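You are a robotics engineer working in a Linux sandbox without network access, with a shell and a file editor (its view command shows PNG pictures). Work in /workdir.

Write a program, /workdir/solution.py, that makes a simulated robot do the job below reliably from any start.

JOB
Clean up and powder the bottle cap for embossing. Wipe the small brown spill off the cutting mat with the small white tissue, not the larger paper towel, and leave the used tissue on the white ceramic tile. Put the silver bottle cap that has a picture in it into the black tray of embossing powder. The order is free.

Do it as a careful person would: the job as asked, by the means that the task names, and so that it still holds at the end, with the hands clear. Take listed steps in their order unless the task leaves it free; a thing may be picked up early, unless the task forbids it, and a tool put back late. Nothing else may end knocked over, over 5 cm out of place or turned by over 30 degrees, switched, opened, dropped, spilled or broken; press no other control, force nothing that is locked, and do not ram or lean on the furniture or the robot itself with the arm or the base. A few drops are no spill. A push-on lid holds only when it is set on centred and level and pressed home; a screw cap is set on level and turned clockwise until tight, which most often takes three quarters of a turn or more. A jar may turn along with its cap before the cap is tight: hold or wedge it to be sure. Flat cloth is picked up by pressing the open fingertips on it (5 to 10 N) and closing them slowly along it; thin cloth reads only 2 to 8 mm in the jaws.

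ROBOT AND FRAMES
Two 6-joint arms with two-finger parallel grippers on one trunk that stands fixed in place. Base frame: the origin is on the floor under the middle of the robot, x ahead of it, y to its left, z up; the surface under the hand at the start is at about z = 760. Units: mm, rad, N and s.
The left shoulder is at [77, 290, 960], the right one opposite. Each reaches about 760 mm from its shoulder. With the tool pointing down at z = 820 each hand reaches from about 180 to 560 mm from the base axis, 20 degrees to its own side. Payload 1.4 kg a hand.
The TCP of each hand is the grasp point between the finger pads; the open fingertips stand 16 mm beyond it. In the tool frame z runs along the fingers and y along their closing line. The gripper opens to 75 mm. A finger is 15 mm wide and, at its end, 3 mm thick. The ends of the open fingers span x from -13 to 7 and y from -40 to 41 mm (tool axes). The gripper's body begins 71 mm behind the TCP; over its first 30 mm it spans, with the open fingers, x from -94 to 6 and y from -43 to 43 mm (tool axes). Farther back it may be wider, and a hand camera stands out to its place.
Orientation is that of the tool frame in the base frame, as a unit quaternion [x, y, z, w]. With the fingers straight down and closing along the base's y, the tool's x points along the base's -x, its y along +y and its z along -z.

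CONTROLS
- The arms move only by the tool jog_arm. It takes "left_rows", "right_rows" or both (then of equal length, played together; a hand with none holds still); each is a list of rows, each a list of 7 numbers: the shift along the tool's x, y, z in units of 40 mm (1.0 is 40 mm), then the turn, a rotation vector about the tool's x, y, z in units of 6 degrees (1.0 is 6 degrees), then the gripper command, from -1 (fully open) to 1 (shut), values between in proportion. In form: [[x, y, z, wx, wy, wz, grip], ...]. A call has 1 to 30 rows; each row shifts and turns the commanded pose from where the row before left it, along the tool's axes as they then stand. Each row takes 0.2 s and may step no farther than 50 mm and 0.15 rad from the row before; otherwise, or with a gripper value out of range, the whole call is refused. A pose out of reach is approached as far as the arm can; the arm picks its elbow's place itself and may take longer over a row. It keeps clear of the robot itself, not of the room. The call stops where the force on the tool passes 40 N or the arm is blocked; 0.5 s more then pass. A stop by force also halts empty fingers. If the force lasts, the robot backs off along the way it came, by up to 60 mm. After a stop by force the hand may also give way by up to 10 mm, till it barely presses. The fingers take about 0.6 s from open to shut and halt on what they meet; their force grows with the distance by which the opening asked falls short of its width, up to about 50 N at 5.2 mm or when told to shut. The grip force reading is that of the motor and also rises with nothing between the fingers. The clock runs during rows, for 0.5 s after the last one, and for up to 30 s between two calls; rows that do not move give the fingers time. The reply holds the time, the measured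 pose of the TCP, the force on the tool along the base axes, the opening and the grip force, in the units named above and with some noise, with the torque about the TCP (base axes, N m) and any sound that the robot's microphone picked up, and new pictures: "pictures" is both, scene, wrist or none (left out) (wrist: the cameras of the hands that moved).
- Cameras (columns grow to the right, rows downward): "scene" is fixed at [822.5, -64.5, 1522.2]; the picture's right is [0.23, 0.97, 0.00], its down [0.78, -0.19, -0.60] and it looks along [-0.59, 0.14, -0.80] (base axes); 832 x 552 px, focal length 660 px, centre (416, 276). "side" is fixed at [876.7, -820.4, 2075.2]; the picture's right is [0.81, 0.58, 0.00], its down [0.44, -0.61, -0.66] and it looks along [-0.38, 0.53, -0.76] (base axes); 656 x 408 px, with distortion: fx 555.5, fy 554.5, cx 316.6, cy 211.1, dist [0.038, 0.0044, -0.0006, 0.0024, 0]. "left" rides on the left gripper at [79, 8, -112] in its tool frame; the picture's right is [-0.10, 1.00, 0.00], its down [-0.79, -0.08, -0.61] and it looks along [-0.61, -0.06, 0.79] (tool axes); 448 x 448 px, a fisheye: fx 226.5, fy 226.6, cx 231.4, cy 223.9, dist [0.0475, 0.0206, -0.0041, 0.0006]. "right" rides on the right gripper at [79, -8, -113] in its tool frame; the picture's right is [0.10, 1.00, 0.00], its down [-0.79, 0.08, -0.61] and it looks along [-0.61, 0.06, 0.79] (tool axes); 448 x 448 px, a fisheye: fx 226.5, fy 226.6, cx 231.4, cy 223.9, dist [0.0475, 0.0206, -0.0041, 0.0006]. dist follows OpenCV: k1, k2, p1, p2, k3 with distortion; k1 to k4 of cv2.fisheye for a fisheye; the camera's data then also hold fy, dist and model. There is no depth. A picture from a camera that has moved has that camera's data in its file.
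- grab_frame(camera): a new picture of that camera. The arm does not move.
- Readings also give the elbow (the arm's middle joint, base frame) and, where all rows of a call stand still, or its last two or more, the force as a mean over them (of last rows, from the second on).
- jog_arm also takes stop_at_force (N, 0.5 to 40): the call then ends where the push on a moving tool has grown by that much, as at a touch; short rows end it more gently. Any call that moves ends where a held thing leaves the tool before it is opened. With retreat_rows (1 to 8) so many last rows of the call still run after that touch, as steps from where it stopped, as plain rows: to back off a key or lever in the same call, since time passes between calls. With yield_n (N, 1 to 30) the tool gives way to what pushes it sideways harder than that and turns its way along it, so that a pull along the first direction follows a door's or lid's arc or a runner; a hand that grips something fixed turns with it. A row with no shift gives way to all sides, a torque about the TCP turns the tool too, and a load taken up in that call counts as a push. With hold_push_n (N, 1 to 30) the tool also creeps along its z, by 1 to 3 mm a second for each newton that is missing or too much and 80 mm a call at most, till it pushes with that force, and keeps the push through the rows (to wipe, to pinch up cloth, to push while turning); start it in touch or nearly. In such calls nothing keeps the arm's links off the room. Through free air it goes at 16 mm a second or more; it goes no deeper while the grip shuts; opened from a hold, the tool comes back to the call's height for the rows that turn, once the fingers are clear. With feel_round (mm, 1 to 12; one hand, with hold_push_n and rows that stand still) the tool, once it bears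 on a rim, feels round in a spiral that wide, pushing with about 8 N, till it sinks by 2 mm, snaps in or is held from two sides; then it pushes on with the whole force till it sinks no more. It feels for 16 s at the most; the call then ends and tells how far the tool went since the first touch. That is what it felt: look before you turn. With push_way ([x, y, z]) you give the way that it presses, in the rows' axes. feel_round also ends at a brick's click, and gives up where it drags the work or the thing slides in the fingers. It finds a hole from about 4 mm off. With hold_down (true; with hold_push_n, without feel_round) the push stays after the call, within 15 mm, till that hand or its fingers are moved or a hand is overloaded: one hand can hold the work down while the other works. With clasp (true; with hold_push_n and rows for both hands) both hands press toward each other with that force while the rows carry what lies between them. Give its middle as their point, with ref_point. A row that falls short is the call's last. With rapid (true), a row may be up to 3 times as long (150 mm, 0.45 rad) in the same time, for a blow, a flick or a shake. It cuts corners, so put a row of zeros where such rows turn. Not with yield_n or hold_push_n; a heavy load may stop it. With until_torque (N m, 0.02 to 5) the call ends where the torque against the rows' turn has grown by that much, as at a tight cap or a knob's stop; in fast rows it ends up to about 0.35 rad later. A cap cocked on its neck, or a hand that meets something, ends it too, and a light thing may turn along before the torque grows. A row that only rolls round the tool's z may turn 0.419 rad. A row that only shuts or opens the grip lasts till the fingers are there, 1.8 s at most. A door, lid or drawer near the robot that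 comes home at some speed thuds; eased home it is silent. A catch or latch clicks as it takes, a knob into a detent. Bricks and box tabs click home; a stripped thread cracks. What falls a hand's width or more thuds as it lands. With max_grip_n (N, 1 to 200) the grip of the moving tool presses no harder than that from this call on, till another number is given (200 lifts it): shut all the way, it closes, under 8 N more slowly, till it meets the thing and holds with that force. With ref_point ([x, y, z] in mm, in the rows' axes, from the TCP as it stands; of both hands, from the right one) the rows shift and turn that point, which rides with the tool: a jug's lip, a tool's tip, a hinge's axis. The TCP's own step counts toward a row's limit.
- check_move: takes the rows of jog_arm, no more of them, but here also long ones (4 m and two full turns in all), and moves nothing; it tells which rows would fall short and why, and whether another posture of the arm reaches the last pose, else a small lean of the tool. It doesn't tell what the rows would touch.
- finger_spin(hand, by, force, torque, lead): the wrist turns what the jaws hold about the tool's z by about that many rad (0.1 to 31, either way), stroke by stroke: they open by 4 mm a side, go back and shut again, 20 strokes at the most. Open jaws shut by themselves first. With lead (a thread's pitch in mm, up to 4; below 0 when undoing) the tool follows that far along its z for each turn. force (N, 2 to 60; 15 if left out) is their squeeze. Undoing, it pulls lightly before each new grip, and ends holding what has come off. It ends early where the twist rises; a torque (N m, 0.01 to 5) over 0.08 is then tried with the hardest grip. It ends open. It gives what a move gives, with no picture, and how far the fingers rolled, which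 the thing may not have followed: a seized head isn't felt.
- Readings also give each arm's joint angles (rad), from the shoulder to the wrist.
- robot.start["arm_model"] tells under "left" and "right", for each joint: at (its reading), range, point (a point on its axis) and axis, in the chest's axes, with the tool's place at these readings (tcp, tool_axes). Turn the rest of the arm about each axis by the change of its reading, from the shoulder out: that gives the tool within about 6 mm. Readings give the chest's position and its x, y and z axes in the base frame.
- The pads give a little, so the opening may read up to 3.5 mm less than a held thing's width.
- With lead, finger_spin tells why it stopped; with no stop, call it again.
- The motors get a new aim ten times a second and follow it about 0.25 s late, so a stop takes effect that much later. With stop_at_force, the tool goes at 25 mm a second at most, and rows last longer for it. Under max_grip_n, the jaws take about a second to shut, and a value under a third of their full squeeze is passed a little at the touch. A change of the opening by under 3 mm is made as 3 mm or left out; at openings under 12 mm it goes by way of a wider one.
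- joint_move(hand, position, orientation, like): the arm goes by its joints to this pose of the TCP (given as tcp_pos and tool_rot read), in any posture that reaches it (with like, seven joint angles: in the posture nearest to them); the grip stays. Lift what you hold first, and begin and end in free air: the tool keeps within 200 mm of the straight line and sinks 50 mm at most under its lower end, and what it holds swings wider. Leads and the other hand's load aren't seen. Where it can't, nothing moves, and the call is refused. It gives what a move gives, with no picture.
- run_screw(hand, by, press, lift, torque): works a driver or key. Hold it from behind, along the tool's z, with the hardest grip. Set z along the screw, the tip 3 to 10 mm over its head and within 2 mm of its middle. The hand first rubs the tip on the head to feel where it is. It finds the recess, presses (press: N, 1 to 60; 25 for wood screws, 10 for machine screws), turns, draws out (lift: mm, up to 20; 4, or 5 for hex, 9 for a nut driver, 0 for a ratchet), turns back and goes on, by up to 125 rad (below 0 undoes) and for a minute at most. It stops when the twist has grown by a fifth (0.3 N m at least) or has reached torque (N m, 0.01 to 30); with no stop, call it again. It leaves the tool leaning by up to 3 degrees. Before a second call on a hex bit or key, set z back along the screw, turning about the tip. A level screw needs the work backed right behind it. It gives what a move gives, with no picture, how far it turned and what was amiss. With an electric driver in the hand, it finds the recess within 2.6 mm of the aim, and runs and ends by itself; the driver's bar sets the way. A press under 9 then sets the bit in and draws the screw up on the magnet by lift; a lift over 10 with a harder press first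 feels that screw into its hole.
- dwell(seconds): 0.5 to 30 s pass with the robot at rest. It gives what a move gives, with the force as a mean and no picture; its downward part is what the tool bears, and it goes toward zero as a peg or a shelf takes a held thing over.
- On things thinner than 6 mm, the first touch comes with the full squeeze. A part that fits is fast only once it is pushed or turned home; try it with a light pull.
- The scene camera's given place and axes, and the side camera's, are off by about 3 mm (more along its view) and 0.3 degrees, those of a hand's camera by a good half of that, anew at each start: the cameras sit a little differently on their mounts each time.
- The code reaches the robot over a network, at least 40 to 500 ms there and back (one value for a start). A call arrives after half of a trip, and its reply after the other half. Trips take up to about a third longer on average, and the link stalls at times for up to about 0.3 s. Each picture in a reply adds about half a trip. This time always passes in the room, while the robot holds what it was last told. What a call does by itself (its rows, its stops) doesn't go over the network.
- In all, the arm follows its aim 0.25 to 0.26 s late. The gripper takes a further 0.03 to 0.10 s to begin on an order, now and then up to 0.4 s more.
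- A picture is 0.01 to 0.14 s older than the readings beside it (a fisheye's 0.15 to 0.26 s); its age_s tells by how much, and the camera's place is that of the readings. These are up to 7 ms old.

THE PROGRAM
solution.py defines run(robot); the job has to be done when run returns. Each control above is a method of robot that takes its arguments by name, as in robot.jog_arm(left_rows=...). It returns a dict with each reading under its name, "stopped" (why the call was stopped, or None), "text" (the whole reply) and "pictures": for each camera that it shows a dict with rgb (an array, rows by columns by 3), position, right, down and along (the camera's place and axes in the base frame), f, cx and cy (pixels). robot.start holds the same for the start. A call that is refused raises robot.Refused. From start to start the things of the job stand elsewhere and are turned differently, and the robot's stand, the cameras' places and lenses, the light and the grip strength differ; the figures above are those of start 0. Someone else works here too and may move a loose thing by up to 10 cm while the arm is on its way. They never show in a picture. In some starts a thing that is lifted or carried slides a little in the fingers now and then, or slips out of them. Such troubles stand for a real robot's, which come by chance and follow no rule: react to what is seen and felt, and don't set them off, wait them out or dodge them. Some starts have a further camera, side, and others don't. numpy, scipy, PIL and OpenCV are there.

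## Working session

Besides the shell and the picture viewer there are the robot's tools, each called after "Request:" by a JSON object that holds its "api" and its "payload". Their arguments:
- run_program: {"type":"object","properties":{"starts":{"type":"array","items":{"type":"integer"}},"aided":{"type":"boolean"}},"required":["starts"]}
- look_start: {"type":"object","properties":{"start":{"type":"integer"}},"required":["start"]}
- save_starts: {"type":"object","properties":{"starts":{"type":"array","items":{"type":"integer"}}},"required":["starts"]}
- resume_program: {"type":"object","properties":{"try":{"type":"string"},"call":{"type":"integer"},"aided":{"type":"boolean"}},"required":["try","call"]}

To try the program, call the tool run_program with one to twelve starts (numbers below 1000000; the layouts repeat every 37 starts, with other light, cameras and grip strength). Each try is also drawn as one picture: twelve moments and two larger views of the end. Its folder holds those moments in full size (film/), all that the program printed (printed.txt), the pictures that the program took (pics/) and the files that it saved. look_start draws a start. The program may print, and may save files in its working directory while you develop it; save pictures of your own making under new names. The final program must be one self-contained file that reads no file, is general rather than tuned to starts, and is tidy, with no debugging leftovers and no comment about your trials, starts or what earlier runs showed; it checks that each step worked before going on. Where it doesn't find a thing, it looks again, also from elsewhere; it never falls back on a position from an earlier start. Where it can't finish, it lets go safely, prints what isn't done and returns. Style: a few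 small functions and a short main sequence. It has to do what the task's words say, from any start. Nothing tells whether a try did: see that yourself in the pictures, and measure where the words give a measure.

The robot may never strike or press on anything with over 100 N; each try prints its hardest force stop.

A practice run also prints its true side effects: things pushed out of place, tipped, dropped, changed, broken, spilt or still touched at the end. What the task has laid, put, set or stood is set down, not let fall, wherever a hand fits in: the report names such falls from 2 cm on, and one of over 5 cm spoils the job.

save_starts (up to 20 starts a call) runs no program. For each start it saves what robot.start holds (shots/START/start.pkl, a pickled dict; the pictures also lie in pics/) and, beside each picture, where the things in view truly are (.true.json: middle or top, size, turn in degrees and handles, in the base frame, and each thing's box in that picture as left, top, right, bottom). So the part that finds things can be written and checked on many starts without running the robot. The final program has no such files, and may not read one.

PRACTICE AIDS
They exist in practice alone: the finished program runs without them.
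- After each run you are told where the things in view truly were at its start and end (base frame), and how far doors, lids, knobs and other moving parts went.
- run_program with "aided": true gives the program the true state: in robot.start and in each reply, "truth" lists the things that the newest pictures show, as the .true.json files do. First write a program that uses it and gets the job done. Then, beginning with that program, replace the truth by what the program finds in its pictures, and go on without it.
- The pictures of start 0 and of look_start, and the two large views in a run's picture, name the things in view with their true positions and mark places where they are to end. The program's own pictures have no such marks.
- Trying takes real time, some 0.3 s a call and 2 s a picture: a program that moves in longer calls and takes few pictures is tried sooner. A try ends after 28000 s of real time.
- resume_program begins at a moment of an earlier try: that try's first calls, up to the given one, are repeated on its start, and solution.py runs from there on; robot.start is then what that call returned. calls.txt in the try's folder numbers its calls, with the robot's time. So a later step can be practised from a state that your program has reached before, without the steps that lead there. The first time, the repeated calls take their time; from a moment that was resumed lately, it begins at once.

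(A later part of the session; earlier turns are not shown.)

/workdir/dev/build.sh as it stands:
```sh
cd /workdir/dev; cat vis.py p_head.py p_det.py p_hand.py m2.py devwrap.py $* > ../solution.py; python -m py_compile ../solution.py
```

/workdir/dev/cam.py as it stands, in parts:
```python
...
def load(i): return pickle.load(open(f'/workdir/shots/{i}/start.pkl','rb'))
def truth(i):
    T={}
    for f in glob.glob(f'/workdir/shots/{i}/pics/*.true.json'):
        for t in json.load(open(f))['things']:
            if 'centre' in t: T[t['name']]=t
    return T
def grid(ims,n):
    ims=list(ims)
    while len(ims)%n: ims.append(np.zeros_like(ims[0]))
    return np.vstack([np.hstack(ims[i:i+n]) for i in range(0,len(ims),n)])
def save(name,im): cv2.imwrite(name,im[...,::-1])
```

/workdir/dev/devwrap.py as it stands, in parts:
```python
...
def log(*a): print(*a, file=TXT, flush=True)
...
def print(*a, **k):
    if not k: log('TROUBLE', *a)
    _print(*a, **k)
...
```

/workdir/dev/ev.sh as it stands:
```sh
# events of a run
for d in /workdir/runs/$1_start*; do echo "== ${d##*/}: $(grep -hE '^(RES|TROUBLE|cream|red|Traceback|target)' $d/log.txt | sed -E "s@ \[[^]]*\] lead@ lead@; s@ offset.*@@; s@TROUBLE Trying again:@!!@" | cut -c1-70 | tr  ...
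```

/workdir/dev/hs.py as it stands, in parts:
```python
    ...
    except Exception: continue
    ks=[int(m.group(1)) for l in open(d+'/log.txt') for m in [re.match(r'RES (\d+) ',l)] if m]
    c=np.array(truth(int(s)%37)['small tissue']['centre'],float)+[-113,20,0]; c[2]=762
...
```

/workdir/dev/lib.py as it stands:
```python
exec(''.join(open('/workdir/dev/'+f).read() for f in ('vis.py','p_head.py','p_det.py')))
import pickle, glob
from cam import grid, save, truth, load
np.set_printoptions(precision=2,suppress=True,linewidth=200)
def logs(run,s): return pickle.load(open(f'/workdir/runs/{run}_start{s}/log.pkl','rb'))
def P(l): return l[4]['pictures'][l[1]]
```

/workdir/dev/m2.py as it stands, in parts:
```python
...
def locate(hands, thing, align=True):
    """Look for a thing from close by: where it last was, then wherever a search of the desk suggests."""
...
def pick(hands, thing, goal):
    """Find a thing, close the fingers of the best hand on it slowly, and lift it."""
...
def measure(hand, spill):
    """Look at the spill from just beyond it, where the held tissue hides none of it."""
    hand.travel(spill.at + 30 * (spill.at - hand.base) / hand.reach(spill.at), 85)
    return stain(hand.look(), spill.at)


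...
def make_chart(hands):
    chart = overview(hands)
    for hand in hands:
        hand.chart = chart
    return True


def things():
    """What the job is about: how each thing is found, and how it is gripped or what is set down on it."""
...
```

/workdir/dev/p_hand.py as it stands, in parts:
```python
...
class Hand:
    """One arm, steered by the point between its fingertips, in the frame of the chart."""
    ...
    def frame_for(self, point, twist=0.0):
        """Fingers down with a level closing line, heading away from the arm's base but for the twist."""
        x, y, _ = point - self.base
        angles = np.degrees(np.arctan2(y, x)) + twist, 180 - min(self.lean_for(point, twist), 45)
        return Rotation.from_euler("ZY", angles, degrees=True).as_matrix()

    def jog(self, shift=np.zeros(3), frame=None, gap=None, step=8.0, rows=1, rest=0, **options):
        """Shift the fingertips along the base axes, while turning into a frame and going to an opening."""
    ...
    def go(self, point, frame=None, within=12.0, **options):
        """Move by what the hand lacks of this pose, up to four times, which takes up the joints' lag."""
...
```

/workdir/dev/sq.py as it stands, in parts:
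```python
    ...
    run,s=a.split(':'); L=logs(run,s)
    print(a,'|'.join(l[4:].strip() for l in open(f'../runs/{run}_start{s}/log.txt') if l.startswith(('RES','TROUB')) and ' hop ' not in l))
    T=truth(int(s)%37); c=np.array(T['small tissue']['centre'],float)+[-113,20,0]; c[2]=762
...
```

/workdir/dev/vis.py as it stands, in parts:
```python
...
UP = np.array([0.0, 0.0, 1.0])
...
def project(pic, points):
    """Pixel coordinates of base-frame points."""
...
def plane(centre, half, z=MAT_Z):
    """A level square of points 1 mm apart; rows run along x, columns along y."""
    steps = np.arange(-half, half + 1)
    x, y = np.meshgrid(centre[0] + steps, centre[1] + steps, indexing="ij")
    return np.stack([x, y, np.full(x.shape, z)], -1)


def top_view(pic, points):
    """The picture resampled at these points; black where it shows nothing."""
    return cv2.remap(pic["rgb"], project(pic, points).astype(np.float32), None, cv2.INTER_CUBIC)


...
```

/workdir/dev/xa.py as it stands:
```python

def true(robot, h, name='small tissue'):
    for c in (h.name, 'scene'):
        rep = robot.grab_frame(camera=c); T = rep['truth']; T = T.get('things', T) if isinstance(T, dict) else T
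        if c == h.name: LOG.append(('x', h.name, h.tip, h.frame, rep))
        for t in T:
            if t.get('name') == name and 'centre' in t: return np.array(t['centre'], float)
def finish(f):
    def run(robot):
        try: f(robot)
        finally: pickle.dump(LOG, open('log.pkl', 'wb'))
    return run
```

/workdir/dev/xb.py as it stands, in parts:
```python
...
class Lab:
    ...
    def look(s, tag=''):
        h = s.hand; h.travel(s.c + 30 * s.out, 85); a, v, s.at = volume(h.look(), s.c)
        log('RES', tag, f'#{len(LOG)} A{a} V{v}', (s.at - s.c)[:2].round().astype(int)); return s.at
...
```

View /workdir/dev/h.png

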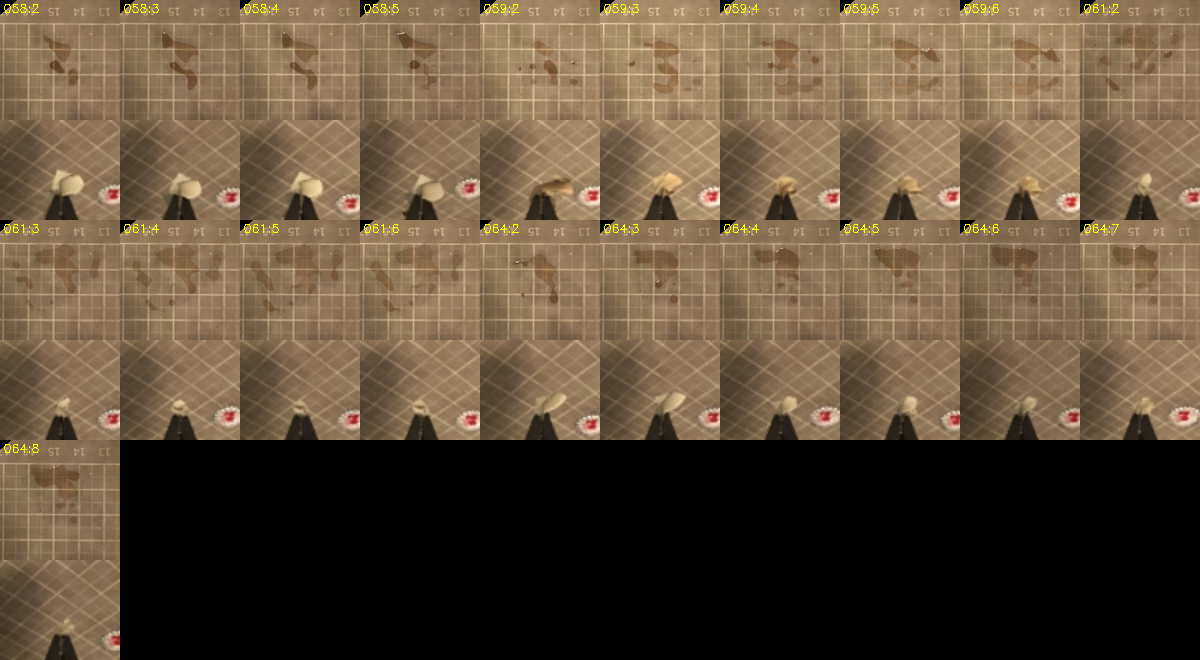

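```bash
cd /workdir/dev; python - <<'E'
import json
S=[124,125,126,127,129,130,131,133,134,154,111,112]
V=[10,16,24,40]*3
tab={}
import glob
for s,v in zip(S,V):
    d=glob.glob(f'../runs/0[56]5_start{s}')[0]
    p=json.load(open(d+'/pics/000_scene.json'))['position']; tab[(round(p[0],1),round(p[1],1))]=v
open('x19.py','w').write(f'TAB = {tab}\n'+'''
@finish
def run(robot):
    p = robot.start['pictures']['scene']['position']; v = TAB[min(TAB, key=lambda k: np.hypot(k[0] - p[0], k[1] - p[1]))]
    log('RES opening', v)
    hands = [Hand(robot, name) for name in ("left", "right")]
    spill, tissue, tile, cap, tray = things(); tissue.opening = v
    make_chart(hands); locate(hands, spill)
    hand = pick(hands, tissue, spill.at)
    _, at = measure(hand, spill); frame = hand.frame_for(at)
    for z, t in ((8, 6), (6, 10)):
        hand.go(at + 30 * UP, frame); hand.look(); hand.go(at + (z + 10) * UP, frame, 4); hand.go(at + z * UP, frame, 2)
        robot.dwell(seconds=t); measure(hand, spill)
    hand.go(at + 30 * UP, frame); hand.go(at + 16 * UP, frame, 4); hand.go(at + 6 * UP, frame, 2)
    for x, s in zip((0, 8, 16, 8), (1, -1) * 5): hand.jog(at + [x, s * 42, 4] - hand.tip, frame, step=10)
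    measure(hand, spill)
''')
print(tab)
E
sh build.sh xa.py x19.py
```

```text
{(791.1, -196.7): 10, (798.8, -413.6): 16, (586.3, -343.2): 24, (632.1, -440.4): 40, (468.0, -583.5): 10, (100.1, 590.4): 16, (526.3, 574.0): 24, (826.1, 212.1): 40, (795.8, 165.6): 10, (121.6, 765.0): 16, (804.7, 191.5): 24, (423.2, -572.3): 40}
```

Request:
{"api": "run_program", "payload": {"starts": [124,125,126,127,129,130,131,133,134,154,111,112]}}

```text
start 124: the program crashed; ended at 68 s after 33 calls; force stops 0; side effects: wipe is still touched; wipe was laid on the spill, not wiped over it; picture: runs/066_start124/film.png
truly, at the start (base frame, mm): small tissue middle [565.0, -139.0, 763.0], its own corners [[529.0, -129.0, 762.0], [546.0, -171.0, 762.0], [601.0, -149.0, 762.0], [585.0, -107.0, 762.0]], 100% lying open; ceramic tile top [300.0, -200.0, 767.0], turned -93.0 degrees; picture bottle cap middle [509.0, -43.0, 764.0], turned 138.0 degrees; powder tray middle [481.0, 161.0, 783.0], turned 125.0 degrees; ceramic tile middle [300.0, -200.0, 763.0], turned -90.0 degrees; circle punch middle [583.0, -293.0, 787.0], turned 78.0 degrees; punch lever middle [588.0, -322.0, 797.0], turned to -0.0 degrees (shut 0.0, open 14.0); ink pad lid middle [662.0, -98.0, 775.0], turned 59.0 degrees; embossing ink pad middle [662.0, -98.0, 768.0], turned 59.0 degrees; blank bottle cap middle [637.0, -322.0, 776.0], turned -90.0 degrees
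truly, at the end (base frame, mm): small tissue middle [559.0, -143.0, 765.0], its own corners [[526.0, -131.0, 764.0], [543.0, -169.0, 774.0], [587.0, -161.0, 762.0], [580.0, -117.0, 769.0]], 87% lying open; ceramic tile top [300.0, -200.0, 767.0], turned -93.0 degrees; picture bottle cap middle [509.0, -43.0, 764.0], turned 138.0 degrees; powder tray middle [481.0, 161.0, 783.0], turned 125.0 degrees; ink pad lid middle [662.0, -98.0, 775.0], turned 59.0 degrees; embossing ink pad middle [662.0, -98.0, 768.0], turned 59.0 degrees; circle punch middle [583.0, -293.0, 787.0], turned 78.0 degrees; cutting mat middle [701.0, -100.0, 761.0], turned -90.0 degrees; lighter safety switch middle [728.0, -173.0, 772.0], slid to 0.0 (shut 0.0, open 5.0); punch lever middle [588.0, -322.0, 797.0], turned to -0.0 degrees (shut 0.0, open 14.0); blank bottle cap middle [637.0, -322.0, 776.0], turned -90.0 degrees; utility lighter middle [802.0, -178.0, 772.0], turned -90.0 degrees; lighter trigger middle [773.0, -184.0, 773.0], slid to -0.0 (shut 0.0, open 8.0); paper towel middle [779.0, -130.0, 762.0], its own corners [[796.0, -50.0, 762.0], [704.0, -164.0, 762.0], [761.0, -210.0, 762.0], [853.0, -96.0, 762.0]], 100% lying open; wooden block middle [670.0, -336.0, 768.0], turned -12.0 degrees; craft pin middle [763.0, -255.0, 763.0], turned -48.0 degrees
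truly, parts that move: punch lever turns from 0 (shut) to 14 (open) degrees: -0 at the start, -0 to -0 on the way, -0 at the end; tweezers leaf turns from 0 (shut) to 5 (open) degrees: -0 at the start, -0 to -0 on the way, -0 at the end; heat tool switch slides from 0 (shut) to 12 (open) mm: 0 at the start, 0 to 0 on the way, 0 at the end; lighter trigger slides from 0 (shut) to 8 (open) mm: -0 at the start, -0 to -0 on the way, -0 at the end; lighter safety switch slides from 0 (shut) to 5 (open) mm: 0 at the start, 0 to 0 on the way, 0 at the end
Traceback (most recent call last):
  File "solution.py", line 724, in run
    try: f(robot)
         ~^^^^^^^
  File "solution.py", line 736, in run
    hand = pick(hands, tissue, spill.at)
  File "solution.py", line 501, in pick
    hand.jog((thing.depth + 10) * UP)
    ~~~~~~~~^^^^^^^^^^^^^^^^^^^^^^^^^
  File "solution.py", line 678, in _m
    try: return _jog(s, *a, **k)
                ~~~~^^^^^^^^^^^^
  File "solution.py", line 339, in jog
    raise Trouble(f"the {lost.name} is not in the fingers")
<run_path>.Trouble: the tissue is not in the fingers

start 125: the program ran to its end; ended at 148 s after 69 calls; force stops 0; side effects: wipe is still touched; picture: runs/066_start125/film.png
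truly, at the start (base frame, mm): small tissue middle [615.0, -139.0, 763.0], its own corners [[579.0, -129.0, 762.0], [596.0, -171.0, 762.0], [651.0, -149.0, 762.0], [635.0, -107.0, 762.0]], 100% lying open; ceramic tile top [350.0, -200.0, 767.0], turned -93.0 degrees; picture bottle cap middle [597.0, -179.0, 764.0], turned -131.0 degrees; powder tray middle [573.0, 163.0, 783.0], turned -85.0 degrees; ceramic tile middle [350.0, -200.0, 763.0], turned -90.0 degrees; circle punch middle [633.0, -293.0, 787.0], turned 78.0 degrees; punch lever middle [638.0, -322.0, 797.0], turned to -0.0 degrees (shut 0.0, open 14.0)
truly, at the end (base frame, mm): small tissue middle [531.0, -110.0, 854.0], its own corners [[518.0, -110.0, 850.0], [518.0, -113.0, 854.0], [551.0, -109.0, 849.0], [539.0, -103.0, 852.0]], 26% lying open; ceramic tile top [350.0, -200.0, 767.0], turned -93.0 degrees; picture bottle cap middle [597.0, -179.0, 764.0], turned -131.0 degrees; powder tray middle [573.0, 163.0, 783.0], turned -85.0 degrees; ink pad lid middle [712.0, -98.0, 775.0], turned 59.0 degrees; embossing ink pad middle [712.0, -98.0, 768.0], turned 59.0 degrees; circle punch middle [633.0, -293.0, 787.0], turned 78.0 degrees; ceramic tile middle [350.0, -200.0, 763.0], turned -90.0 degrees; punch lever middle [638.0, -322.0, 797.0], turned to -0.0 degrees (shut 0.0, open 14.0); cutting mat middle [751.0, -100.0, 761.0], turned -90.0 degrees; lighter safety switch middle [778.0, -173.0, 772.0], slid to 0.0 (shut 0.0, open 5.0); blank bottle cap middle [687.0, -322.0, 776.0], turned -90.0 degrees; utility lighter middle [852.0, -178.0, 772.0], turned -90.0 degrees; wooden block middle [720.0, -336.0, 768.0], turned -12.0 degrees; lighter trigger middle [823.0, -184.0, 773.0], slid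 to -0.0 (shut 0.0, open 8.0); paper towel middle [829.0, -130.0, 762.0], its own corners [[846.0, -50.0, 762.0], [754.0, -164.0, 762.0], [811.0, -210.0, 762.0], [903.0, -96.0, 762.0]], 100% lying open
truly, parts that move: punch lever turns from 0 (shut) to 14 (open) degrees: -0 at the start, -0 to -0 on the way, -0 at the end; tweezers leaf turns from 0 (shut) to 5 (open) degrees: -0 at the start, -0 to -0 on the way, -0 at the end; lighter safety switch slides from 0 (shut) to 5 (open) mm: 0 at the start, 0 to 0 on the way, 0 at the end; lighter trigger slides from 0 (shut) to 8 (open) mm: -0 at the start, -0 to -0 on the way, -0 at the end

start 126: the program ran to its end; ended at 145 s after 70 calls; force stops 0; side effects: wipe is still touched; picture: runs/066_start126/film.png
truly, at the start (base frame, mm): small tissue middle [565.0, -89.0, 763.0], its own corners [[529.0, -79.0, 762.0], [546.0, -121.0, 762.0], [601.0, -99.0, 762.0], [585.0, -57.0, 762.0]], 100% lying open; ceramic tile top [300.0, -150.0, 767.0], turned -93.0 degrees; picture bottle cap middle [469.0, 56.0, 764.0], turned 60.0 degrees; powder tray middle [493.0, 248.0, 783.0], turned 153.0 degrees; ceramic tile middle [300.0, -150.0, 763.0], turned -90.0 degrees; circle punch middle [583.0, -243.0, 787.0], turned 78.0 degrees; punch lever middle [588.0, -272.0, 797.0], turned to -0.0 degrees (shut 0.0, open 14.0); teaspoon middle [502.0, 420.0, 768.0], turned 0.0 degrees; blank bottle cap middle [637.0, -272.0, 776.0], turned -90.0 degrees; tweezers middle [478.0, -458.0, 764.0], turned 0.0 degrees; ink pad lid middle [662.0, -48.0, 775.0], turned 59.0 degrees; embossing ink pad middle [662.0, -48.0, 768.0], turned 59.0 degrees; tweezers leaf middle [480.0, -464.0, 764.0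], turned to -0.0 degrees (shut 0.0, open 5.0)
truly, at the end (base frame, mm): small tissue middle [482.0, -52.0, 848.0], its own corners [[463.0, -49.0, 842.0], [476.0, -59.0, 846.0], [508.0, -45.0, 842.0], [494.0, -43.0, 846.0]], 26% lying open; ceramic tile top [300.0, -150.0, 767.0], turned -93.0 degrees; picture bottle cap middle [469.0, 56.0, 764.0], turned 60.0 degrees; powder tray middle [493.0, 248.0, 783.0], turned 153.0 degrees; ink pad lid middle [662.0, -48.0, 775.0], turned 59.0 degrees; embossing ink pad middle [662.0, -48.0, 768.0], turned 59.0 degrees; circle punch middle [583.0, -243.0, 787.0], turned 78.0 degrees; ceramic tile middle [300.0, -150.0, 763.0], turned -90.0 degrees; cutting mat middle [701.0, -50.0, 761.0], turned -90.0 degrees; punch lever middle [588.0, -272.0, 797.0], turned to -0.0 degrees (shut 0.0, open 14.0); lighter safety switch middle [728.0, -123.0, 772.0], slid to 0.0 (shut 0.0, open 5.0); blank bottle cap middle [637.0, -272.0, 776.0], turned -90.0 degrees; utility lighter middle [802.0, -128.0, 772.0], turned -90.0 degrees; wooden block middle [670.0, -286.0, 768.0], turned -12.0 degrees; paper towel middle [779.0, -80.0, 762.0], its own corners [[796.0, 0.0, 762.0], [704.0, -114.0, 762.0], [761.0, -160.0, 762.0], [853.0, -46.0, 762.0]], 100% lying open; lighter trigger middle [773.0, -134.0, 773.0], slid to -0.0 (shut 0.0, open 8.0)
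truly, parts that move: punch lever turns from 0 (shut) to 14 (open) degrees: -0 at the start, -0 to -0 on the way, -0 at the end; tweezers leaf turns from 0 (shut) to 5 (open) degrees: -0 at the start, -0 to -0 on the way, -0 at the end; heat tool switch slides from 0 (shut) to 12 (open) mm: 0 at the start, 0 to 0 on the way, 0 at the end; lighter safety switch slides from 0 (shut) to 5 (open) mm: 0 at the start, 0 to 0 on the way, 0 at the end; lighter trigger slides from 0 (shut) to 8 (open) mm: -0 at the start, -0 to -0 on the way, -0 at the end

start 127: the program ran to its end; ended at 144 s after 70 calls; force stops 0; side effects: wipe is still touched; picture: runs/066_start127/film.png
truly, at the start (base frame, mm): small tissue middle [615.0, -139.0, 763.0], its own corners [[579.0, -129.0, 762.0], [596.0, -171.0, 762.0], [651.0, -149.0, 762.0], [635.0, -107.0, 762.0]], 100% lying open; ceramic tile top [350.0, -200.0, 767.0], turned -93.0 degrees; picture bottle cap middle [620.0, -13.0, 764.0], turned -37.0 degrees; powder tray middle [543.0, 204.0, 783.0], turned 41.0 degrees; ceramic tile middle [350.0, -200.0, 763.0], turned -90.0 degrees; circle punch middle [633.0, -293.0, 787.0], turned 78.0 degrees; punch lever middle [638.0, -322.0, 797.0], turned to -0.0 degrees (shut 0.0, open 14.0)
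truly, at the end (base frame, mm): small tissue middle [531.0, -104.0, 859.0], its own corners [[509.0, -107.0, 852.0], [509.0, -108.0, 852.0], [558.0, -100.0, 850.0], [541.0, -91.0, 852.0]], 23% lying open; ceramic tile top [350.0, -200.0, 767.0], turned -93.0 degrees; picture bottle cap middle [620.0, -13.0, 764.0], turned -37.0 degrees; powder tray middle [543.0, 204.0, 783.0], turned 41.0 degrees; ink pad lid middle [712.0, -98.0, 775.0], turned 59.0 degrees; embossing ink pad middle [712.0, -98.0, 768.0], turned 59.0 degrees; circle punch middle [633.0, -293.0, 787.0], turned 78.0 degrees; ceramic tile middle [350.0, -200.0, 763.0], turned -90.0 degrees; cutting mat middle [751.0, -100.0, 761.0], turned -90.0 degrees; punch lever middle [638.0, -322.0, 797.0], turned to -0.0 degrees (shut 0.0, open 14.0); lighter safety switch middle [778.0, -173.0, 772.0], slid to 0.0 (shut 0.0, open 5.0); blank bottle cap middle [687.0, -322.0, 776.0], turned -90.0 degrees; utility lighter middle [852.0, -178.0, 772.0], turned -90.0 degrees; wooden block middle [720.0, -336.0, 768.0], turned -12.0 degrees; paper towel middle [829.0, -130.0, 762.0], its own corners [[846.0, -50.0, 762.0], [754.0, -164.0, 762.0], [811.0, -210.0, 762.0], [903.0, -96.0, 762.0]], 100% lying open; lighter trigger middle [823.0, -184.0, 773.0], slid to -0.0 (shut 0.0, open 8.0)
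truly, parts that move: punch lever turns from 0 (shut) to 14 (open) degrees: -0 at the start, -0 to -0 on the way, -0 at the end; tweezers leaf turns from 0 (shut) to 5 (open) degrees: -0 at the start, -0 to -0 on the way, -0 at the end; lighter safety switch slides from 0 (shut) to 5 (open) mm: 0 at the start, 0 to 0 on the way, 0 at the end; lighter trigger slides from 0 (shut) to 8 (open) mm: -0 at the start, -0 to -0 on the way, -0 at the end

start 129: the program crashed; ended at 83 s after 31 calls; force stops 0; side effects: wipe is still touched; wipe was laid on the spill, not wiped over it; picture: runs/066_start129/film.png
truly, at the start (base frame, mm): small tissue middle [565.0, -39.0, 763.0], its own corners [[529.0, -29.0, 762.0], [546.0, -71.0, 762.0], [601.0, -49.0, 762.0], [585.0, -7.0, 762.0]], 100% lying open; ceramic tile top [300.0, -100.0, 767.0], turned -93.0 degrees; picture bottle cap middle [570.0, 95.0, 764.0], turned -66.0 degrees; powder tray middle [515.0, 244.0, 783.0], turned -99.0 degrees; ceramic tile middle [300.0, -100.0, 763.0], turned -90.0 degrees; punch lever middle [589.0, -222.0, 797.0], turned to -0.0 degrees (shut 0.0, open 14.0); circle punch middle [583.0, -193.0, 787.0], turned 78.0 degrees
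truly, at the end (base frame, mm): small tissue middle [562.0, -42.0, 769.0], its own corners [[538.0, -27.0, 777.0], [547.0, -66.0, 776.0], [585.0, -61.0, 775.0], [581.0, -19.0, 779.0]], 77% lying open; ceramic tile top [300.0, -100.0, 767.0], turned -93.0 degrees; picture bottle cap middle [570.0, 95.0, 764.0], turned -66.0 degrees; powder tray middle [515.0, 244.0, 783.0], turned -99.0 degrees; ink pad lid middle [662.0, 2.0, 775.0], turned 59.0 degrees; embossing ink pad middle [662.0, 2.0, 768.0], turned 59.0 degrees; circle punch middle [583.0, -193.0, 787.0], turned 78.0 degrees; cutting mat middle [701.0, 0.0, 761.0], turned -90.0 degrees; lighter safety switch middle [728.0, -73.0, 772.0], slid to 0.0 (shut 0.0, open 5.0); punch lever middle [589.0, -222.0, 797.0], turned to -0.0 degrees (shut 0.0, open 14.0); utility lighter middle [802.0, -78.0, 772.0], turned -90.0 degrees; lighter trigger middle [773.0, -84.0, 773.0], slid to -0.0 (shut 0.0, open 8.0); paper towel middle [779.0, -30.0, 762.0], its own corners [[796.0, 50.0, 762.0], [704.0, -64.0, 762.0], [762.0, -110.0, 762.0], [853.0, 4.0, 762.0]], 100% lying open; wooden block middle [670.0, -236.0, 768.0], turned -12.0 degrees; ceramic tile middle [300.0, -100.0, 763.0], turned -90.0 degrees; picture sheet middle [755.0, 163.0, 762.0], its own corners [[678.0, 293.0, 762.0], [603.0, 158.0, 762.0], [831.0, 32.0, 762.0], [906.0, 168.0, 762.0]], 100% lying open
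truly, parts that move: punch lever turns from 0 (shut) to 14 (open) degrees: -0 at the start, -0 to -0 on the way, -0 at the end; tweezers leaf turns from 0 (shut) to 5 (open) degrees: -0 at the start, -0 to -0 on the way, -0 at the end; heat tool switch slides from 0 (shut) to 12 (open) mm: 0 at the start, 0 to 0 on the way, 0 at the end; lighter safety switch slides from 0 (shut) to 5 (open) mm: 0 at the start, 0 to 0 on the way, 0 at the end; lighter trigger slides from 0 (shut) to 8 (open) mm: -0 at the start, -0 to -0 on the way, -0 at the end
Traceback (most recent call last):
  File "solution.py", line 724, in run
    try: f(robot)
         ~^^^^^^^
  File "solution.py", line 736, in run
    hand = pick(hands, tissue, spill.at)
  File "solution.py", line 501, in pick
    hand.jog((thing.depth + 10) * UP)
    ~~~~~~~~^^^^^^^^^^^^^^^^^^^^^^^^^
  File "solution.py", line 678, in _m
    try: return _jog(s, *a, **k)
                ~~~~^^^^^^^^^^^^
  File "solution.py", line 339, in jog
    raise Trouble(f"the {lost.name} is not in the fingers")
<run_path>.Trouble: the tissue is not in the fingers

start 130: the program ran to its end; ended at 129 s after 65 calls; force stops 0; side effects: wipe is still touched; picture: runs/066_start130/film.png
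truly, at the start (base frame, mm): small tissue middle [565.0, -139.0, 763.0], its own corners [[529.0, -129.0, 762.0], [546.0, -171.0, 762.0], [601.0, -149.0, 762.0], [585.0, -107.0, 762.0]], 100% lying open; ceramic tile top [300.0, -200.0, 767.0], turned -93.0 degrees; picture bottle cap middle [537.0, -95.0, 764.0], turned 27.0 degrees; powder tray middle [471.0, 67.0, 783.0], turned 96.0 degrees; ceramic tile middle [300.0, -200.0, 763.0], turned -90.0 degrees; punch lever middle [588.0, -322.0, 797.0], turned to -0.0 degrees (shut 0.0, open 14.0); circle punch middle [583.0, -293.0, 787.0], turned 78.0 degrees; tweezers middle [478.0, -508.0, 764.0], turned 0.0 degrees; tweezers leaf middle [480.0, -514.0, 764.0], turned to -0.0 degrees (shut 0.0, open 5.0); wooden block middle [670.0, -336.0, 768.0], turned -12.0 degrees; ink pad lid middle [662.0, -98.0, 775.0], turned 59.0 degrees
truly, at the end (base frame, mm): small tissue middle [485.0, -105.0, 851.0], its own corners [[462.0, -103.0, 847.0], [491.0, -117.0, 844.0], [502.0, -104.0, 849.0], [491.0, -90.0, 847.0]], 30% lying open; ceramic tile top [300.0, -200.0, 767.0], turned -93.0 degrees; picture bottle cap middle [537.0, -95.0, 764.0], turned 27.0 degrees; powder tray middle [471.0, 67.0, 783.0], turned 96.0 degrees; ink pad lid middle [662.0, -98.0, 775.0], turned 59.0 degrees; embossing ink pad middle [662.0, -98.0, 768.0], turned 59.0 degrees; circle punch middle [583.0, -293.0, 787.0], turned 78.0 degrees; ceramic tile middle [300.0, -200.0, 763.0], turned -90.0 degrees; cutting mat middle [701.0, -100.0, 761.0], turned -90.0 degrees; punch lever middle [588.0, -322.0, 797.0], turned to -0.0 degrees (shut 0.0, open 14.0); lighter safety switch middle [728.0, -173.0, 772.0], slid to 0.0 (shut 0.0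, open 5.0); utility lighter middle [802.0, -178.0, 772.0], turned -90.0 degrees; wooden block middle [670.0, -336.0, 768.0], turned -12.0 degrees; paper towel middle [779.0, -130.0, 762.0], its own corners [[796.0, -50.0, 762.0], [704.0, -164.0, 762.0], [761.0, -210.0, 762.0], [853.0, -96.0, 762.0]], 100% lying open; lighter trigger middle [773.0, -184.0, 773.0], slid to -0.0 (shut 0.0, open 8.0); picture sheet middle [755.0, 63.0, 762.0], its own corners [[678.0, 193.0, 762.0], [603.0, 57.0, 762.0], [831.0, -68.0, 762.0], [906.0, 68.0, 762.0]], 100% lying open
truly, parts that move: punch lever turns from 0 (shut) to 14 (open) degrees: -0 at the start, -0 to -0 on the way, -0 at the end; tweezers leaf turns from 0 (shut) to 5 (open) degrees: -0 at the start, -0 to -0 on the way, -0 at the end; heat tool switch slides from 0 (shut) to 12 (open) mm: 0 at the start, 0 to 0 on the way, 0 at the end; lighter safety switch slides from 0 (shut) to 5 (open) mm: 0 at the start, 0 to 0 on the way, 0 at the end; lighter trigger slides from 0 (shut) to 8 (open) mm: -0 at the start, -0 to -0 on the way, -0 at the end

start 131: the program ran to its end; ended at 150 s after 72 calls; force stops 0; side effects: wipe is still touched; picture: runs/066_start131/film.png
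truly, at the start (base frame, mm): small tissue middle [615.0, -89.0, 763.0], its own corners [[579.0, -79.0, 762.0], [596.0, -121.0, 762.0], [651.0, -99.0, 762.0], [635.0, -57.0, 762.0]], 100% lying open; ceramic tile top [350.0, -150.0, 767.0], turned -93.0 degrees; picture bottle cap middle [588.0, 39.0, 764.0], turned 96.0 degrees; powder tray middle [529.0, 246.0, 783.0], turned 50.0 degrees; ceramic tile middle [350.0, -150.0, 763.0], turned -90.0 degrees; punch lever middle [638.0, -272.0, 797.0], turned to -0.0 degrees (shut 0.0, open 14.0); circle punch middle [633.0, -243.0, 787.0], turned 78.0 degrees; tweezers middle [528.0, -458.0, 764.0], turned 0.0 degrees
truly, at the end (base frame, mm): small tissue middle [532.0, -49.0, 857.0], its own corners [[524.0, -43.0, 850.0], [517.0, -55.0, 853.0], [548.0, -47.0, 854.0], [534.0, -36.0, 854.0]], 21% lying open; ceramic tile top [350.0, -150.0, 767.0], turned -93.0 degrees; picture bottle cap middle [588.0, 39.0, 764.0], turned 96.0 degrees; powder tray middle [529.0, 246.0, 783.0], turned 50.0 degrees; ink pad lid middle [712.0, -48.0, 775.0], turned 59.0 degrees; embossing ink pad middle [712.0, -48.0, 768.0], turned 59.0 degrees; circle punch middle [633.0, -243.0, 787.0], turned 78.0 degrees; ceramic tile middle [350.0, -150.0, 763.0], turned -90.0 degrees; cutting mat middle [751.0, -50.0, 761.0], turned -90.0 degrees; punch lever middle [638.0, -272.0, 797.0], turned to -0.0 degrees (shut 0.0, open 14.0); lighter safety switch middle [778.0, -123.0, 772.0], slid to 0.0 (shut 0.0, open 5.0); blank bottle cap middle [687.0, -272.0, 776.0], turned -90.0 degrees; utility lighter middle [852.0, -128.0, 772.0], turned -90.0 degrees; wooden block middle [720.0, -286.0, 768.0], turned -12.0 degrees; paper towel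 middle [829.0, -80.0, 762.0], its own corners [[846.0, 0.0, 762.0], [754.0, -114.0, 762.0], [811.0, -160.0, 762.0], [903.0, -46.0, 762.0]], 100% lying open; lighter trigger middle [823.0, -134.0, 773.0], slid to -0.0 (shut 0.0, open 8.0)
truly, parts that move: punch lever turns from 0 (shut) to 14 (open) degrees: -0 at the start, -0 to -0 on the way, -0 at the end; tweezers leaf turns from 0 (shut) to 5 (open) degrees: -0 at the start, -0 to -0 on the way, -0 at the end; heat tool switch slides from 0 (shut) to 12 (open) mm: 0 at the start, 0 to 0 on the way, 0 at the end; lighter safety switch slides from 0 (shut) to 5 (open) mm: 0 at the start, 0 to 0 on the way, 0 at the end; lighter trigger slides from 0 (shut) to 8 (open) mm: -0 at the start, -0 to -0 on the way, -0 at the end

start 133: the program ran to its end; ended at 131 s after 66 calls; force stops 0; side effects: wipe is still touched; picture: runs/066_start133/film.png
truly, at the start (base frame, mm): small tissue middle [565.0, -139.0, 763.0], its own corners [[529.0, -129.0, 762.0], [546.0, -171.0, 762.0], [601.0, -149.0, 762.0], [585.0, -107.0, 762.0]], 100% lying open; ceramic tile top [300.0, -200.0, 767.0], turned -93.0 degrees; picture bottle cap middle [544.0, -73.0, 764.0], turned -123.0 degrees; powder tray middle [510.0, 82.0, 783.0], turned -90.0 degrees; ceramic tile middle [300.0, -200.0, 763.0], turned -90.0 degrees; punch lever middle [588.0, -322.0, 797.0], turned to -0.0 degrees (shut 0.0, open 14.0); circle punch middle [583.0, -293.0, 787.0], turned 78.0 degrees; tweezers middle [478.0, -508.0, 764.0], turned 0.0 degrees; tweezers leaf middle [480.0, -514.0, 764.0], turned to -0.0 degrees (shut 0.0, open 5.0); blank bottle cap middle [637.0, -322.0, 776.0], turned -90.0 degrees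; wooden block middle [670.0, -336.0, 768.0], turned -12.0 degrees; ink pad lid middle [662.0, -98.0, 775.0], turned 59.0 degrees; embossing ink pad middle [662.0, -98.0, 768.0], turned 59.0 degrees
truly, at the end (base frame, mm): small tissue middle [484.0, -106.0, 862.0], its own corners [[461.0, -107.0, 854.0], [476.0, -125.0, 856.0], [508.0, -91.0, 857.0], [496.0, -83.0, 858.0]], 31% lying open; ceramic tile top [300.0, -200.0, 767.0], turned -93.0 degrees; picture bottle cap middle [544.0, -73.0, 764.0], turned -123.0 degrees; powder tray middle [510.0, 82.0, 783.0], turned -90.0 degrees; ink pad lid middle [662.0, -98.0, 775.0], turned 59.0 degrees; embossing ink pad middle [662.0, -98.0, 768.0], turned 59.0 degrees; circle punch middle [583.0, -293.0, 787.0], turned 78.0 degrees; ceramic tile middle [300.0, -200.0, 763.0], turned -90.0 degrees; cutting mat middle [701.0, -100.0, 761.0], turned -90.0 degrees; punch lever middle [588.0, -322.0, 797.0], turned to -0.0 degrees (shut 0.0, open 14.0); lighter safety switch middle [728.0, -173.0, 772.0], slid to 0.0 (shut 0.0, open 5.0); blank bottle cap middle [637.0, -322.0, 776.0], turned -90.0 degrees; utility lighter middle [802.0, -178.0, 772.0], turned -90.0 degrees; wooden block middle [670.0, -336.0, 768.0], turned -12.0 degrees; paper towel middle [779.0, -130.0, 762.0], its own corners [[796.0, -50.0, 762.0], [704.0, -164.0, 762.0], [761.0, -210.0, 762.0], [853.0, -96.0, 762.0]], 100% lying open; picture sheet middle [755.0, 63.0, 762.0], its own corners [[678.0, 193.0, 762.0], [603.0, 58.0, 762.0], [831.0, -68.0, 762.0], [906.0, 68.0, 762.0]], 100% lying open
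truly, parts that move: punch lever turns from 0 (shut) to 14 (open) degrees: -0 at the start, -0 to -0 on the way, -0 at the end; tweezers leaf turns from 0 (shut) to 5 (open) degrees: -0 at the start, -0 to -0 on the way, -0 at the end; heat tool switch slides from 0 (shut) to 12 (open) mm: 0 at the start, 0 to 0 on the way, 0 at the end; lighter safety switch slides from 0 (shut) to 5 (open) mm: 0 at the start, 0 to 0 on the way, 0 at the end

start 134: the program crashed; ended at 66 s after 30 calls; force stops 0; side effects: wipe is still touched; wipe was laid on the spill, not wiped over it; picture: runs/066_start134/film.png
truly, at the start (base frame, mm): small tissue middle [565.0, -89.0, 763.0], its own corners [[529.0, -79.0, 762.0], [546.0, -121.0, 762.0], [601.0, -99.0, 762.0], [585.0, -57.0, 762.0]], 100% lying open; ceramic tile top [300.0, -150.0, 767.0], turned -93.0 degrees; picture bottle cap middle [576.0, -32.0, 764.0], turned 29.0 degrees; powder tray middle [493.0, 211.0, 783.0], turned -47.0 degrees; ceramic tile middle [300.0, -150.0, 763.0], turned -90.0 degrees; punch lever middle [588.0, -272.0, 797.0], turned to -0.0 degrees (shut 0.0, open 14.0); circle punch middle [583.0, -243.0, 787.0], turned 78.0 degrees; tweezers middle [478.0, -458.0, 764.0], turned 0.0 degrees; blank bottle cap middle [637.0, -272.0, 776.0], turned -90.0 degrees; tweezers leaf middle [480.0, -464.0, 764.0], turned to -0.0 degrees (shut 0.0, open 5.0)
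truly, at the end (base frame, mm): small tissue middle [556.0, -94.0, 767.0], its own corners [[526.0, -81.0, 766.0], [540.0, -121.0, 774.0], [585.0, -108.0, 773.0], [569.0, -69.0, 780.0]], 81% lying open; ceramic tile top [300.0, -150.0, 767.0], turned -93.0 degrees; picture bottle cap middle [576.0, -32.0, 764.0], turned 29.0 degrees; powder tray middle [493.0, 211.0, 783.0], turned -47.0 degrees; ink pad lid middle [662.0, -48.0, 775.0], turned 59.0 degrees; embossing ink pad middle [662.0, -48.0, 768.0], turned 59.0 degrees; circle punch middle [583.0, -243.0, 787.0], turned 78.0 degrees; cutting mat middle [701.0, -50.0, 761.0], turned -90.0 degrees; lighter safety switch middle [728.0, -123.0, 772.0], slid to 0.0 (shut 0.0, open 5.0); punch lever middle [588.0, -272.0, 797.0], turned to -0.0 degrees (shut 0.0, open 14.0); blank bottle cap middle [637.0, -272.0, 776.0], turned -90.0 degrees; utility lighter middle [802.0, -128.0, 772.0], turned -90.0 degrees; lighter trigger middle [773.0, -134.0, 773.0], slid to -0.0 (shut 0.0, open 8.0); paper towel middle [779.0, -80.0, 762.0], its own corners [[796.0, 0.0, 762.0], [704.0, -114.0, 762.0], [761.0, -160.0, 762.0], [853.0, -46.0, 762.0]], 100% lying open; wooden block middle [670.0, -286.0, 768.0], turned -12.0 degrees; craft pin middle [763.0, -205.0, 763.0], turned -48.0 degrees
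truly, parts that move: punch lever turns from 0 (shut) to 14 (open) degrees: -0 at the start, -0 to -0 on the way, -0 at the end; tweezers leaf turns from 0 (shut) to 5 (open) degrees: -0 at the start, -0 to -0 on the way, -0 at the end; heat tool switch slides from 0 (shut) to 12 (open) mm: 0 at the start, 0 to 0 on the way, 0 at the end; lighter safety switch slides from 0 (shut) to 5 (open) mm: 0 at the start, 0 to 0 on the way, 0 at the end; lighter trigger slides from 0 (shut) to 8 (open) mm: -0 at the start, -0 to -0 on the way, -0 at the end
Traceback (most recent call last):
  File "solution.py", line 724, in run
    try: f(robot)
         ~^^^^^^^
  File "solution.py", line 736, in run
    hand = pick(hands, tissue, spill.at)
  File "solution.py", line 501, in pick
    hand.jog((thing.depth + 10) * UP)
    ~~~~~~~~^^^^^^^^^^^^^^^^^^^^^^^^^
  File "solution.py", line 678, in _m
    try: return _jog(s, *a, **k)
                ~~~~^^^^^^^^^^^^
  File "solution.py", line 339, in jog
    raise Trouble(f"the {lost.name} is not in the fingers")
<run_path>.Trouble: the tissue is not in the fingers

start 154: the program ran to its end; ended at 138 s after 74 calls; force stops 0; side effects: wipe is still touched; picture: runs/066_start154/film.png
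truly, at the start (base frame, mm): small tissue middle [565.0, -38.0, 763.0], its own corners [[529.0, -29.0, 762.0], [546.0, -71.0, 763.0], [601.0, -47.0, 762.0], [584.0, -6.0, 762.0]], 100% lying open; ceramic tile top [300.0, -100.0, 767.0], turned -93.0 degrees; picture bottle cap middle [574.0, -75.0, 764.0], turned -139.0 degrees; powder tray middle [469.0, 235.0, 783.0], turned 166.0 degrees; ceramic tile middle [300.0, -100.0, 763.0], turned -90.0 degrees; punch lever middle [588.0, -222.0, 797.0], turned to -0.0 degrees (shut 0.0, open 14.0); circle punch middle [583.0, -193.0, 787.0], turned 78.0 degrees; tweezers middle [478.0, -408.0, 764.0], turned 0.0 degrees; tweezers leaf middle [480.0, -414.0, 764.0], turned to -0.0 degrees (shut 0.0, open 5.0); blank bottle cap middle [637.0, -222.0, 776.0], turned -90.0 degrees; ink pad lid middle [662.0, 2.0, 775.0], turned 59.0 degrees; wooden block middle [670.0, -236.0, 768.0], turned -12.0 degrees; embossing ink pad middle [662.0, 2.0, 768.0], turned 59.0 degrees
truly, at the end (base frame, mm): small tissue middle [470.0, -6.0, 852.0], its own corners [[452.0, -15.0, 849.0], [463.0, -24.0, 850.0], [476.0, -2.0, 846.0], [473.0, 6.0, 844.0]], 24% lying open; ceramic tile top [300.0, -100.0, 767.0], turned -93.0 degrees; picture bottle cap middle [574.0, -75.0, 764.0], turned -139.0 degrees; powder tray middle [469.0, 235.0, 783.0], turned 166.0 degrees; ink pad lid middle [662.0, 2.0, 775.0], turned 59.0 degrees; embossing ink pad middle [662.0, 2.0, 768.0], turned 59.0 degrees; ceramic tile middle [300.0, -100.0, 763.0], turned -90.0 degrees; circle punch middle [583.0, -193.0, 787.0], turned 78.0 degrees; cutting mat middle [701.0, 0.0, 761.0], turned -90.0 degrees; punch lever middle [588.0, -222.0, 797.0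], turned to -0.0 degrees (shut 0.0, open 14.0); lighter safety switch middle [728.0, -73.0, 772.0], slid to 0.0 (shut 0.0, open 5.0); blank bottle cap middle [637.0, -222.0, 776.0], turned -90.0 degrees; utility lighter middle [802.0, -78.0, 772.0], turned -90.0 degrees; wooden block middle [670.0, -236.0, 768.0], turned -12.0 degrees; paper towel middle [779.0, -30.0, 762.0], its own corners [[796.0, 50.0, 762.0], [704.0, -64.0, 762.0], [762.0, -110.0, 762.0], [853.0, 4.0, 762.0]], 100% lying open; lighter trigger middle [773.0, -84.0, 773.0], slid to -0.0 (shut 0.0, open 8.0)
truly, parts that move: punch lever turns from 0 (shut) to 14 (open) degrees: -0 at the start, -0 to -0 on the way, -0 at the end; tweezers leaf turns from 0 (shut) to 5 (open) degrees: -0 at the start, -0 to -0 on the way, -0 at the end; heat tool switch slides from 0 (shut) to 12 (open) mm: 0 at the start, 0 to 0 on the way, 0 at the end; lighter safety switch slides from 0 (shut) to 5 (open) mm: 0 at the start, 0 to 0 on the way, 0 at the end; lighter trigger slides from 0 (shut) to 8 (open) mm: -0 at the start, -0 to -0 on the way, -0 at the end

start 111: the program ran to its end; ended at 136 s after 69 calls; force stops 0; side effects: wipe is still touched; picture: runs/066_start111/film.png
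truly, at the start (base frame, mm): small tissue middle [565.0, -39.0, 763.0], its own corners [[529.0, -29.0, 762.0], [546.0, -71.0, 762.0], [601.0, -49.0, 762.0], [585.0, -7.0, 762.0]], 100% lying open; ceramic tile top [300.0, -100.0, 767.0], turned -93.0 degrees; picture bottle cap middle [523.0, 26.0, 764.0], turned -7.0 degrees; powder tray middle [466.0, 165.0, 783.0], turned -1.0 degrees; ceramic tile middle [300.0, -100.0, 763.0], turned -90.0 degrees; punch lever middle [588.0, -222.0, 797.0], turned to -0.0 degrees (shut 0.0, open 14.0); circle punch middle [583.0, -193.0, 787.0], turned 78.0 degrees; tweezers middle [478.0, -408.0, 764.0], turned 0.0 degrees; tweezers leaf middle [480.0, -414.0, 764.0], turned to -0.0 degrees (shut 0.0, open 5.0); blank bottle cap middle [637.0, -222.0, 776.0], turned -90.0 degrees; wooden block middle [670.0, -236.0, 768.0], turned -12.0 degrees
truly, at the end (base frame, mm): small tissue middle [478.0, 0.0, 852.0], its own corners [[466.0, 7.0, 848.0], [470.0, -3.0, 848.0], [497.0, 4.0, 849.0], [483.0, 9.0, 852.0]], 25% lying open; ceramic tile top [300.0, -100.0, 767.0], turned -93.0 degrees; picture bottle cap middle [523.0, 26.0, 764.0], turned -7.0 degrees; powder tray middle [466.0, 165.0, 783.0], turned -1.0 degrees; ink pad lid middle [662.0, 2.0, 775.0], turned 59.0 degrees; embossing ink pad middle [662.0, 2.0, 768.0], turned 59.0 degrees; circle punch middle [583.0, -193.0, 787.0], turned 78.0 degrees; ceramic tile middle [300.0, -100.0, 763.0], turned -90.0 degrees; cutting mat middle [701.0, 0.0, 761.0], turned -90.0 degrees; punch lever middle [588.0, -222.0, 797.0], turned to -0.0 degrees (shut 0.0, open 14.0); lighter safety switch middle [728.0, -73.0, 772.0], slid to 0.0 (shut 0.0, open 5.0); blank bottle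 cap middle [637.0, -222.0, 776.0], turned -90.0 degrees; utility lighter middle [802.0, -78.0, 772.0], turned -90.0 degrees; paper towel middle [779.0, -30.0, 762.0], its own corners [[796.0, 50.0, 762.0], [704.0, -64.0, 762.0], [762.0, -110.0, 762.0], [853.0, 4.0, 762.0]], 100% lying open; wooden block middle [670.0, -236.0, 768.0], turned -12.0 degrees; picture sheet middle [755.0, 163.0, 762.0], its own corners [[678.0, 293.0, 762.0], [603.0, 158.0, 762.0], [831.0, 32.0, 762.0], [906.0, 168.0, 762.0]], 100% lying open
truly, parts that move: punch lever turns from 0 (shut) to 14 (open) degrees: -0 at the start, -0 to -0 on the way, -0 at the end; tweezers leaf turns from 0 (shut) to 5 (open) degrees: -0 at the start, -0 to -0 on the way, -0 at the end; heat tool switch slides from 0 (shut) to 12 (open) mm: 0 at the start, 0 to 0 on the way, 0 at the end; lighter safety switch slides from 0 (shut) to 5 (open) mm: 0 at the start, 0 to 0 on the way, 0 at the end

start 112: the program ran to its end; ended at 135 s after 70 calls; force stops 0; side effects: wipe is still touched; picture: runs/066_start112/film.png
truly, at the start (base frame, mm): small tissue middle [565.0, -39.0, 763.0], its own corners [[529.0, -29.0, 762.0], [546.0, -71.0, 762.0], [601.0, -49.0, 762.0], [585.0, -7.0, 762.0]], 100% lying open; ceramic tile top [300.0, -100.0, 767.0], turned -93.0 degrees; picture bottle cap middle [564.0, 98.0, 764.0], turned 133.0 degrees; powder tray middle [473.0, 301.0, 783.0], turned 25.0 degrees; ceramic tile middle [300.0, -100.0, 763.0], turned -90.0 degrees; circle punch middle [583.0, -193.0, 787.0], turned 78.0 degrees; punch lever middle [588.0, -222.0, 797.0], turned to -0.0 degrees (shut 0.0, open 14.0); ink pad lid middle [662.0, 2.0, 775.0], turned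 59.0 degrees; embossing ink pad middle [662.0, 2.0, 768.0], turned 59.0 degrees
truly, at the end (base frame, mm): small tissue middle [475.0, -2.0, 859.0], its own corners [[456.0, -11.0, 855.0], [472.0, -24.0, 862.0], [486.0, -3.0, 852.0], [476.0, 14.0, 858.0]], 25% lying open; ceramic tile top [300.0, -100.0, 767.0], turned -93.0 degrees; picture bottle cap middle [564.0, 98.0, 764.0], turned 133.0 degrees; powder tray middle [473.0, 301.0, 783.0], turned 25.0 degrees; ink pad lid middle [662.0, 2.0, 775.0], turned 59.0 degrees; embossing ink pad middle [662.0, 2.0, 768.0], turned 59.0 degrees; ceramic tile middle [300.0, -100.0, 763.0], turned -90.0 degrees; circle punch middle [583.0, -193.0, 787.0], turned 78.0 degrees; cutting mat middle [701.0, 0.0, 761.0], turned -90.0 degrees; punch lever middle [588.0, -222.0, 797.0], turned to -0.0 degrees (shut 0.0, open 14.0); lighter safety switch middle [728.0, -73.0, 772.0], slid to 0.0 (shut 0.0, open 5.0); utility lighter middle [802.0, -78.0, 772.0], turned -90.0 degrees; wooden block middle [670.0, -236.0, 768.0], turned -12.0 degrees; paper towel middle [779.0, -30.0, 762.0], its own corners [[796.0, 50.0, 762.0], [704.0, -64.0, 762.0], [762.0, -110.0, 762.0], [853.0, 4.0, 762.0]], 100% lying open; lighter trigger middle [773.0, -84.0, 773.0], slid to -0.0 (shut 0.0, open 8.0); picture sheet middle [755.0, 163.0, 762.0], its own corners [[678.0, 293.0, 762.0], [603.0, 157.0, 762.0], [831.0, 32.0, 762.0], [906.0, 168.0, 762.0]], 100% lying open
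truly, parts that move: punch lever turns from 0 (shut) to 14 (open) degrees: -0 at the start, -0 to -0 on the way, -0 at the end; tweezers leaf turns from 0 (shut) to 5 (open) degrees: -0 at the start, -0 to -0 on the way, -0 at the end; heat tool switch slides from 0 (shut) to 12 (open) mm: 0 at the start, 0 to 0 on the way, 0 at the end; lighter safety switch slides from 0 (shut) to 5 (open) mm: 0 at the start, 0 to 0 on the way, 0 at the end; lighter trigger slides from 0 (shut) to 8 (open) mm: -0 at the start, -0 to -0 on the way, -0 at the end
```

```bash
cd /workdir/dev; sh ev.sh 066 300 | sed 's/target[^|]*|//' | sort -k5 -n -t' ' | sed 's/RES //g'; cat > wv2.py <<'E'
# measure pictures of each pass: spill and tissue
from lib import *
import sys,os,glob,re
ims=[]; Z=100
run=sys.argv[1]; N=int(sys.argv[2])
for s in sys.argv[3:]:
    d=f'../runs/{run}_start{s}'; L=logs(run,s)
    ks=[int(m.group(1)) for l in open(d+'/log.txt') for m in [re.match(r'RES (\d+) ',l)] if m]
    T=truth(int(s)%37); c=np.array(T['small tissue']['centre'],float)+[-113,20,0]; c[2]=762
    for k in (ks+[None]*N)[:N]:
        if k is None: ims.append(np.zeros((Z+Z*5//6,Z,3),np.uint8)); continue
        l=L[k-1]; p=P(l); im=top_view(p,cv2.resize(plane(c,50,762),(Z,Z))); cv2.putText(im,f'{s}:{k}',(3,12),0,0.4,(255,255,0),1)
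        u,v=project(p,l[2]).astype(int); t=cv2.resize(p['rgb'][v-55:v+20,u-45:u+45],(Z,Z*5//6))
        ims.append(np.vstack([im,t]))
save('h.png',grid(ims,12))
E
python wv2.py 066 4 125 130 154 126 131 111 127 133 112
```

```text
== 066_start124: opening 10|
== 066_start129: opening 10|
== 066_start134: opening 10|
== 066_start125: opening 16|9 658 1.30|11 311 0.59|13 221 0.45|14 123 0.30|
== 066_start130: opening 16|9 686 1.37|11 233 0.53|13 150 0.48|14 131 0.28|
== 066_start154: opening 16|9 664 1.24|11 267 0.66|13 190 0.53|14 211 0.36|
== 066_start111: opening 24|9 695 1.32|11 460 0.64|13 276 0.48|14 151 0.40|
== 066_start126: opening 24|9 641 1.30|11 458 0.74|13 182 0.44|14 118 0.30|
== 066_start131: opening 24|9 630 1.26|11 361 0.63|13 184 0.50|14 119 0.32|
== 066_start112: opening 40|9 729 1.36|11 746 1.22|13 306 0.55|14 190 0.35|
== 066_start127: opening 40|9 701 1.34|11 288 0.47|13 193 0.40|14 150 0.30|
== 066_start133: opening 40|9 631 1.23|11 675 1.05|13 496 0.59|14 238 0.41|
```

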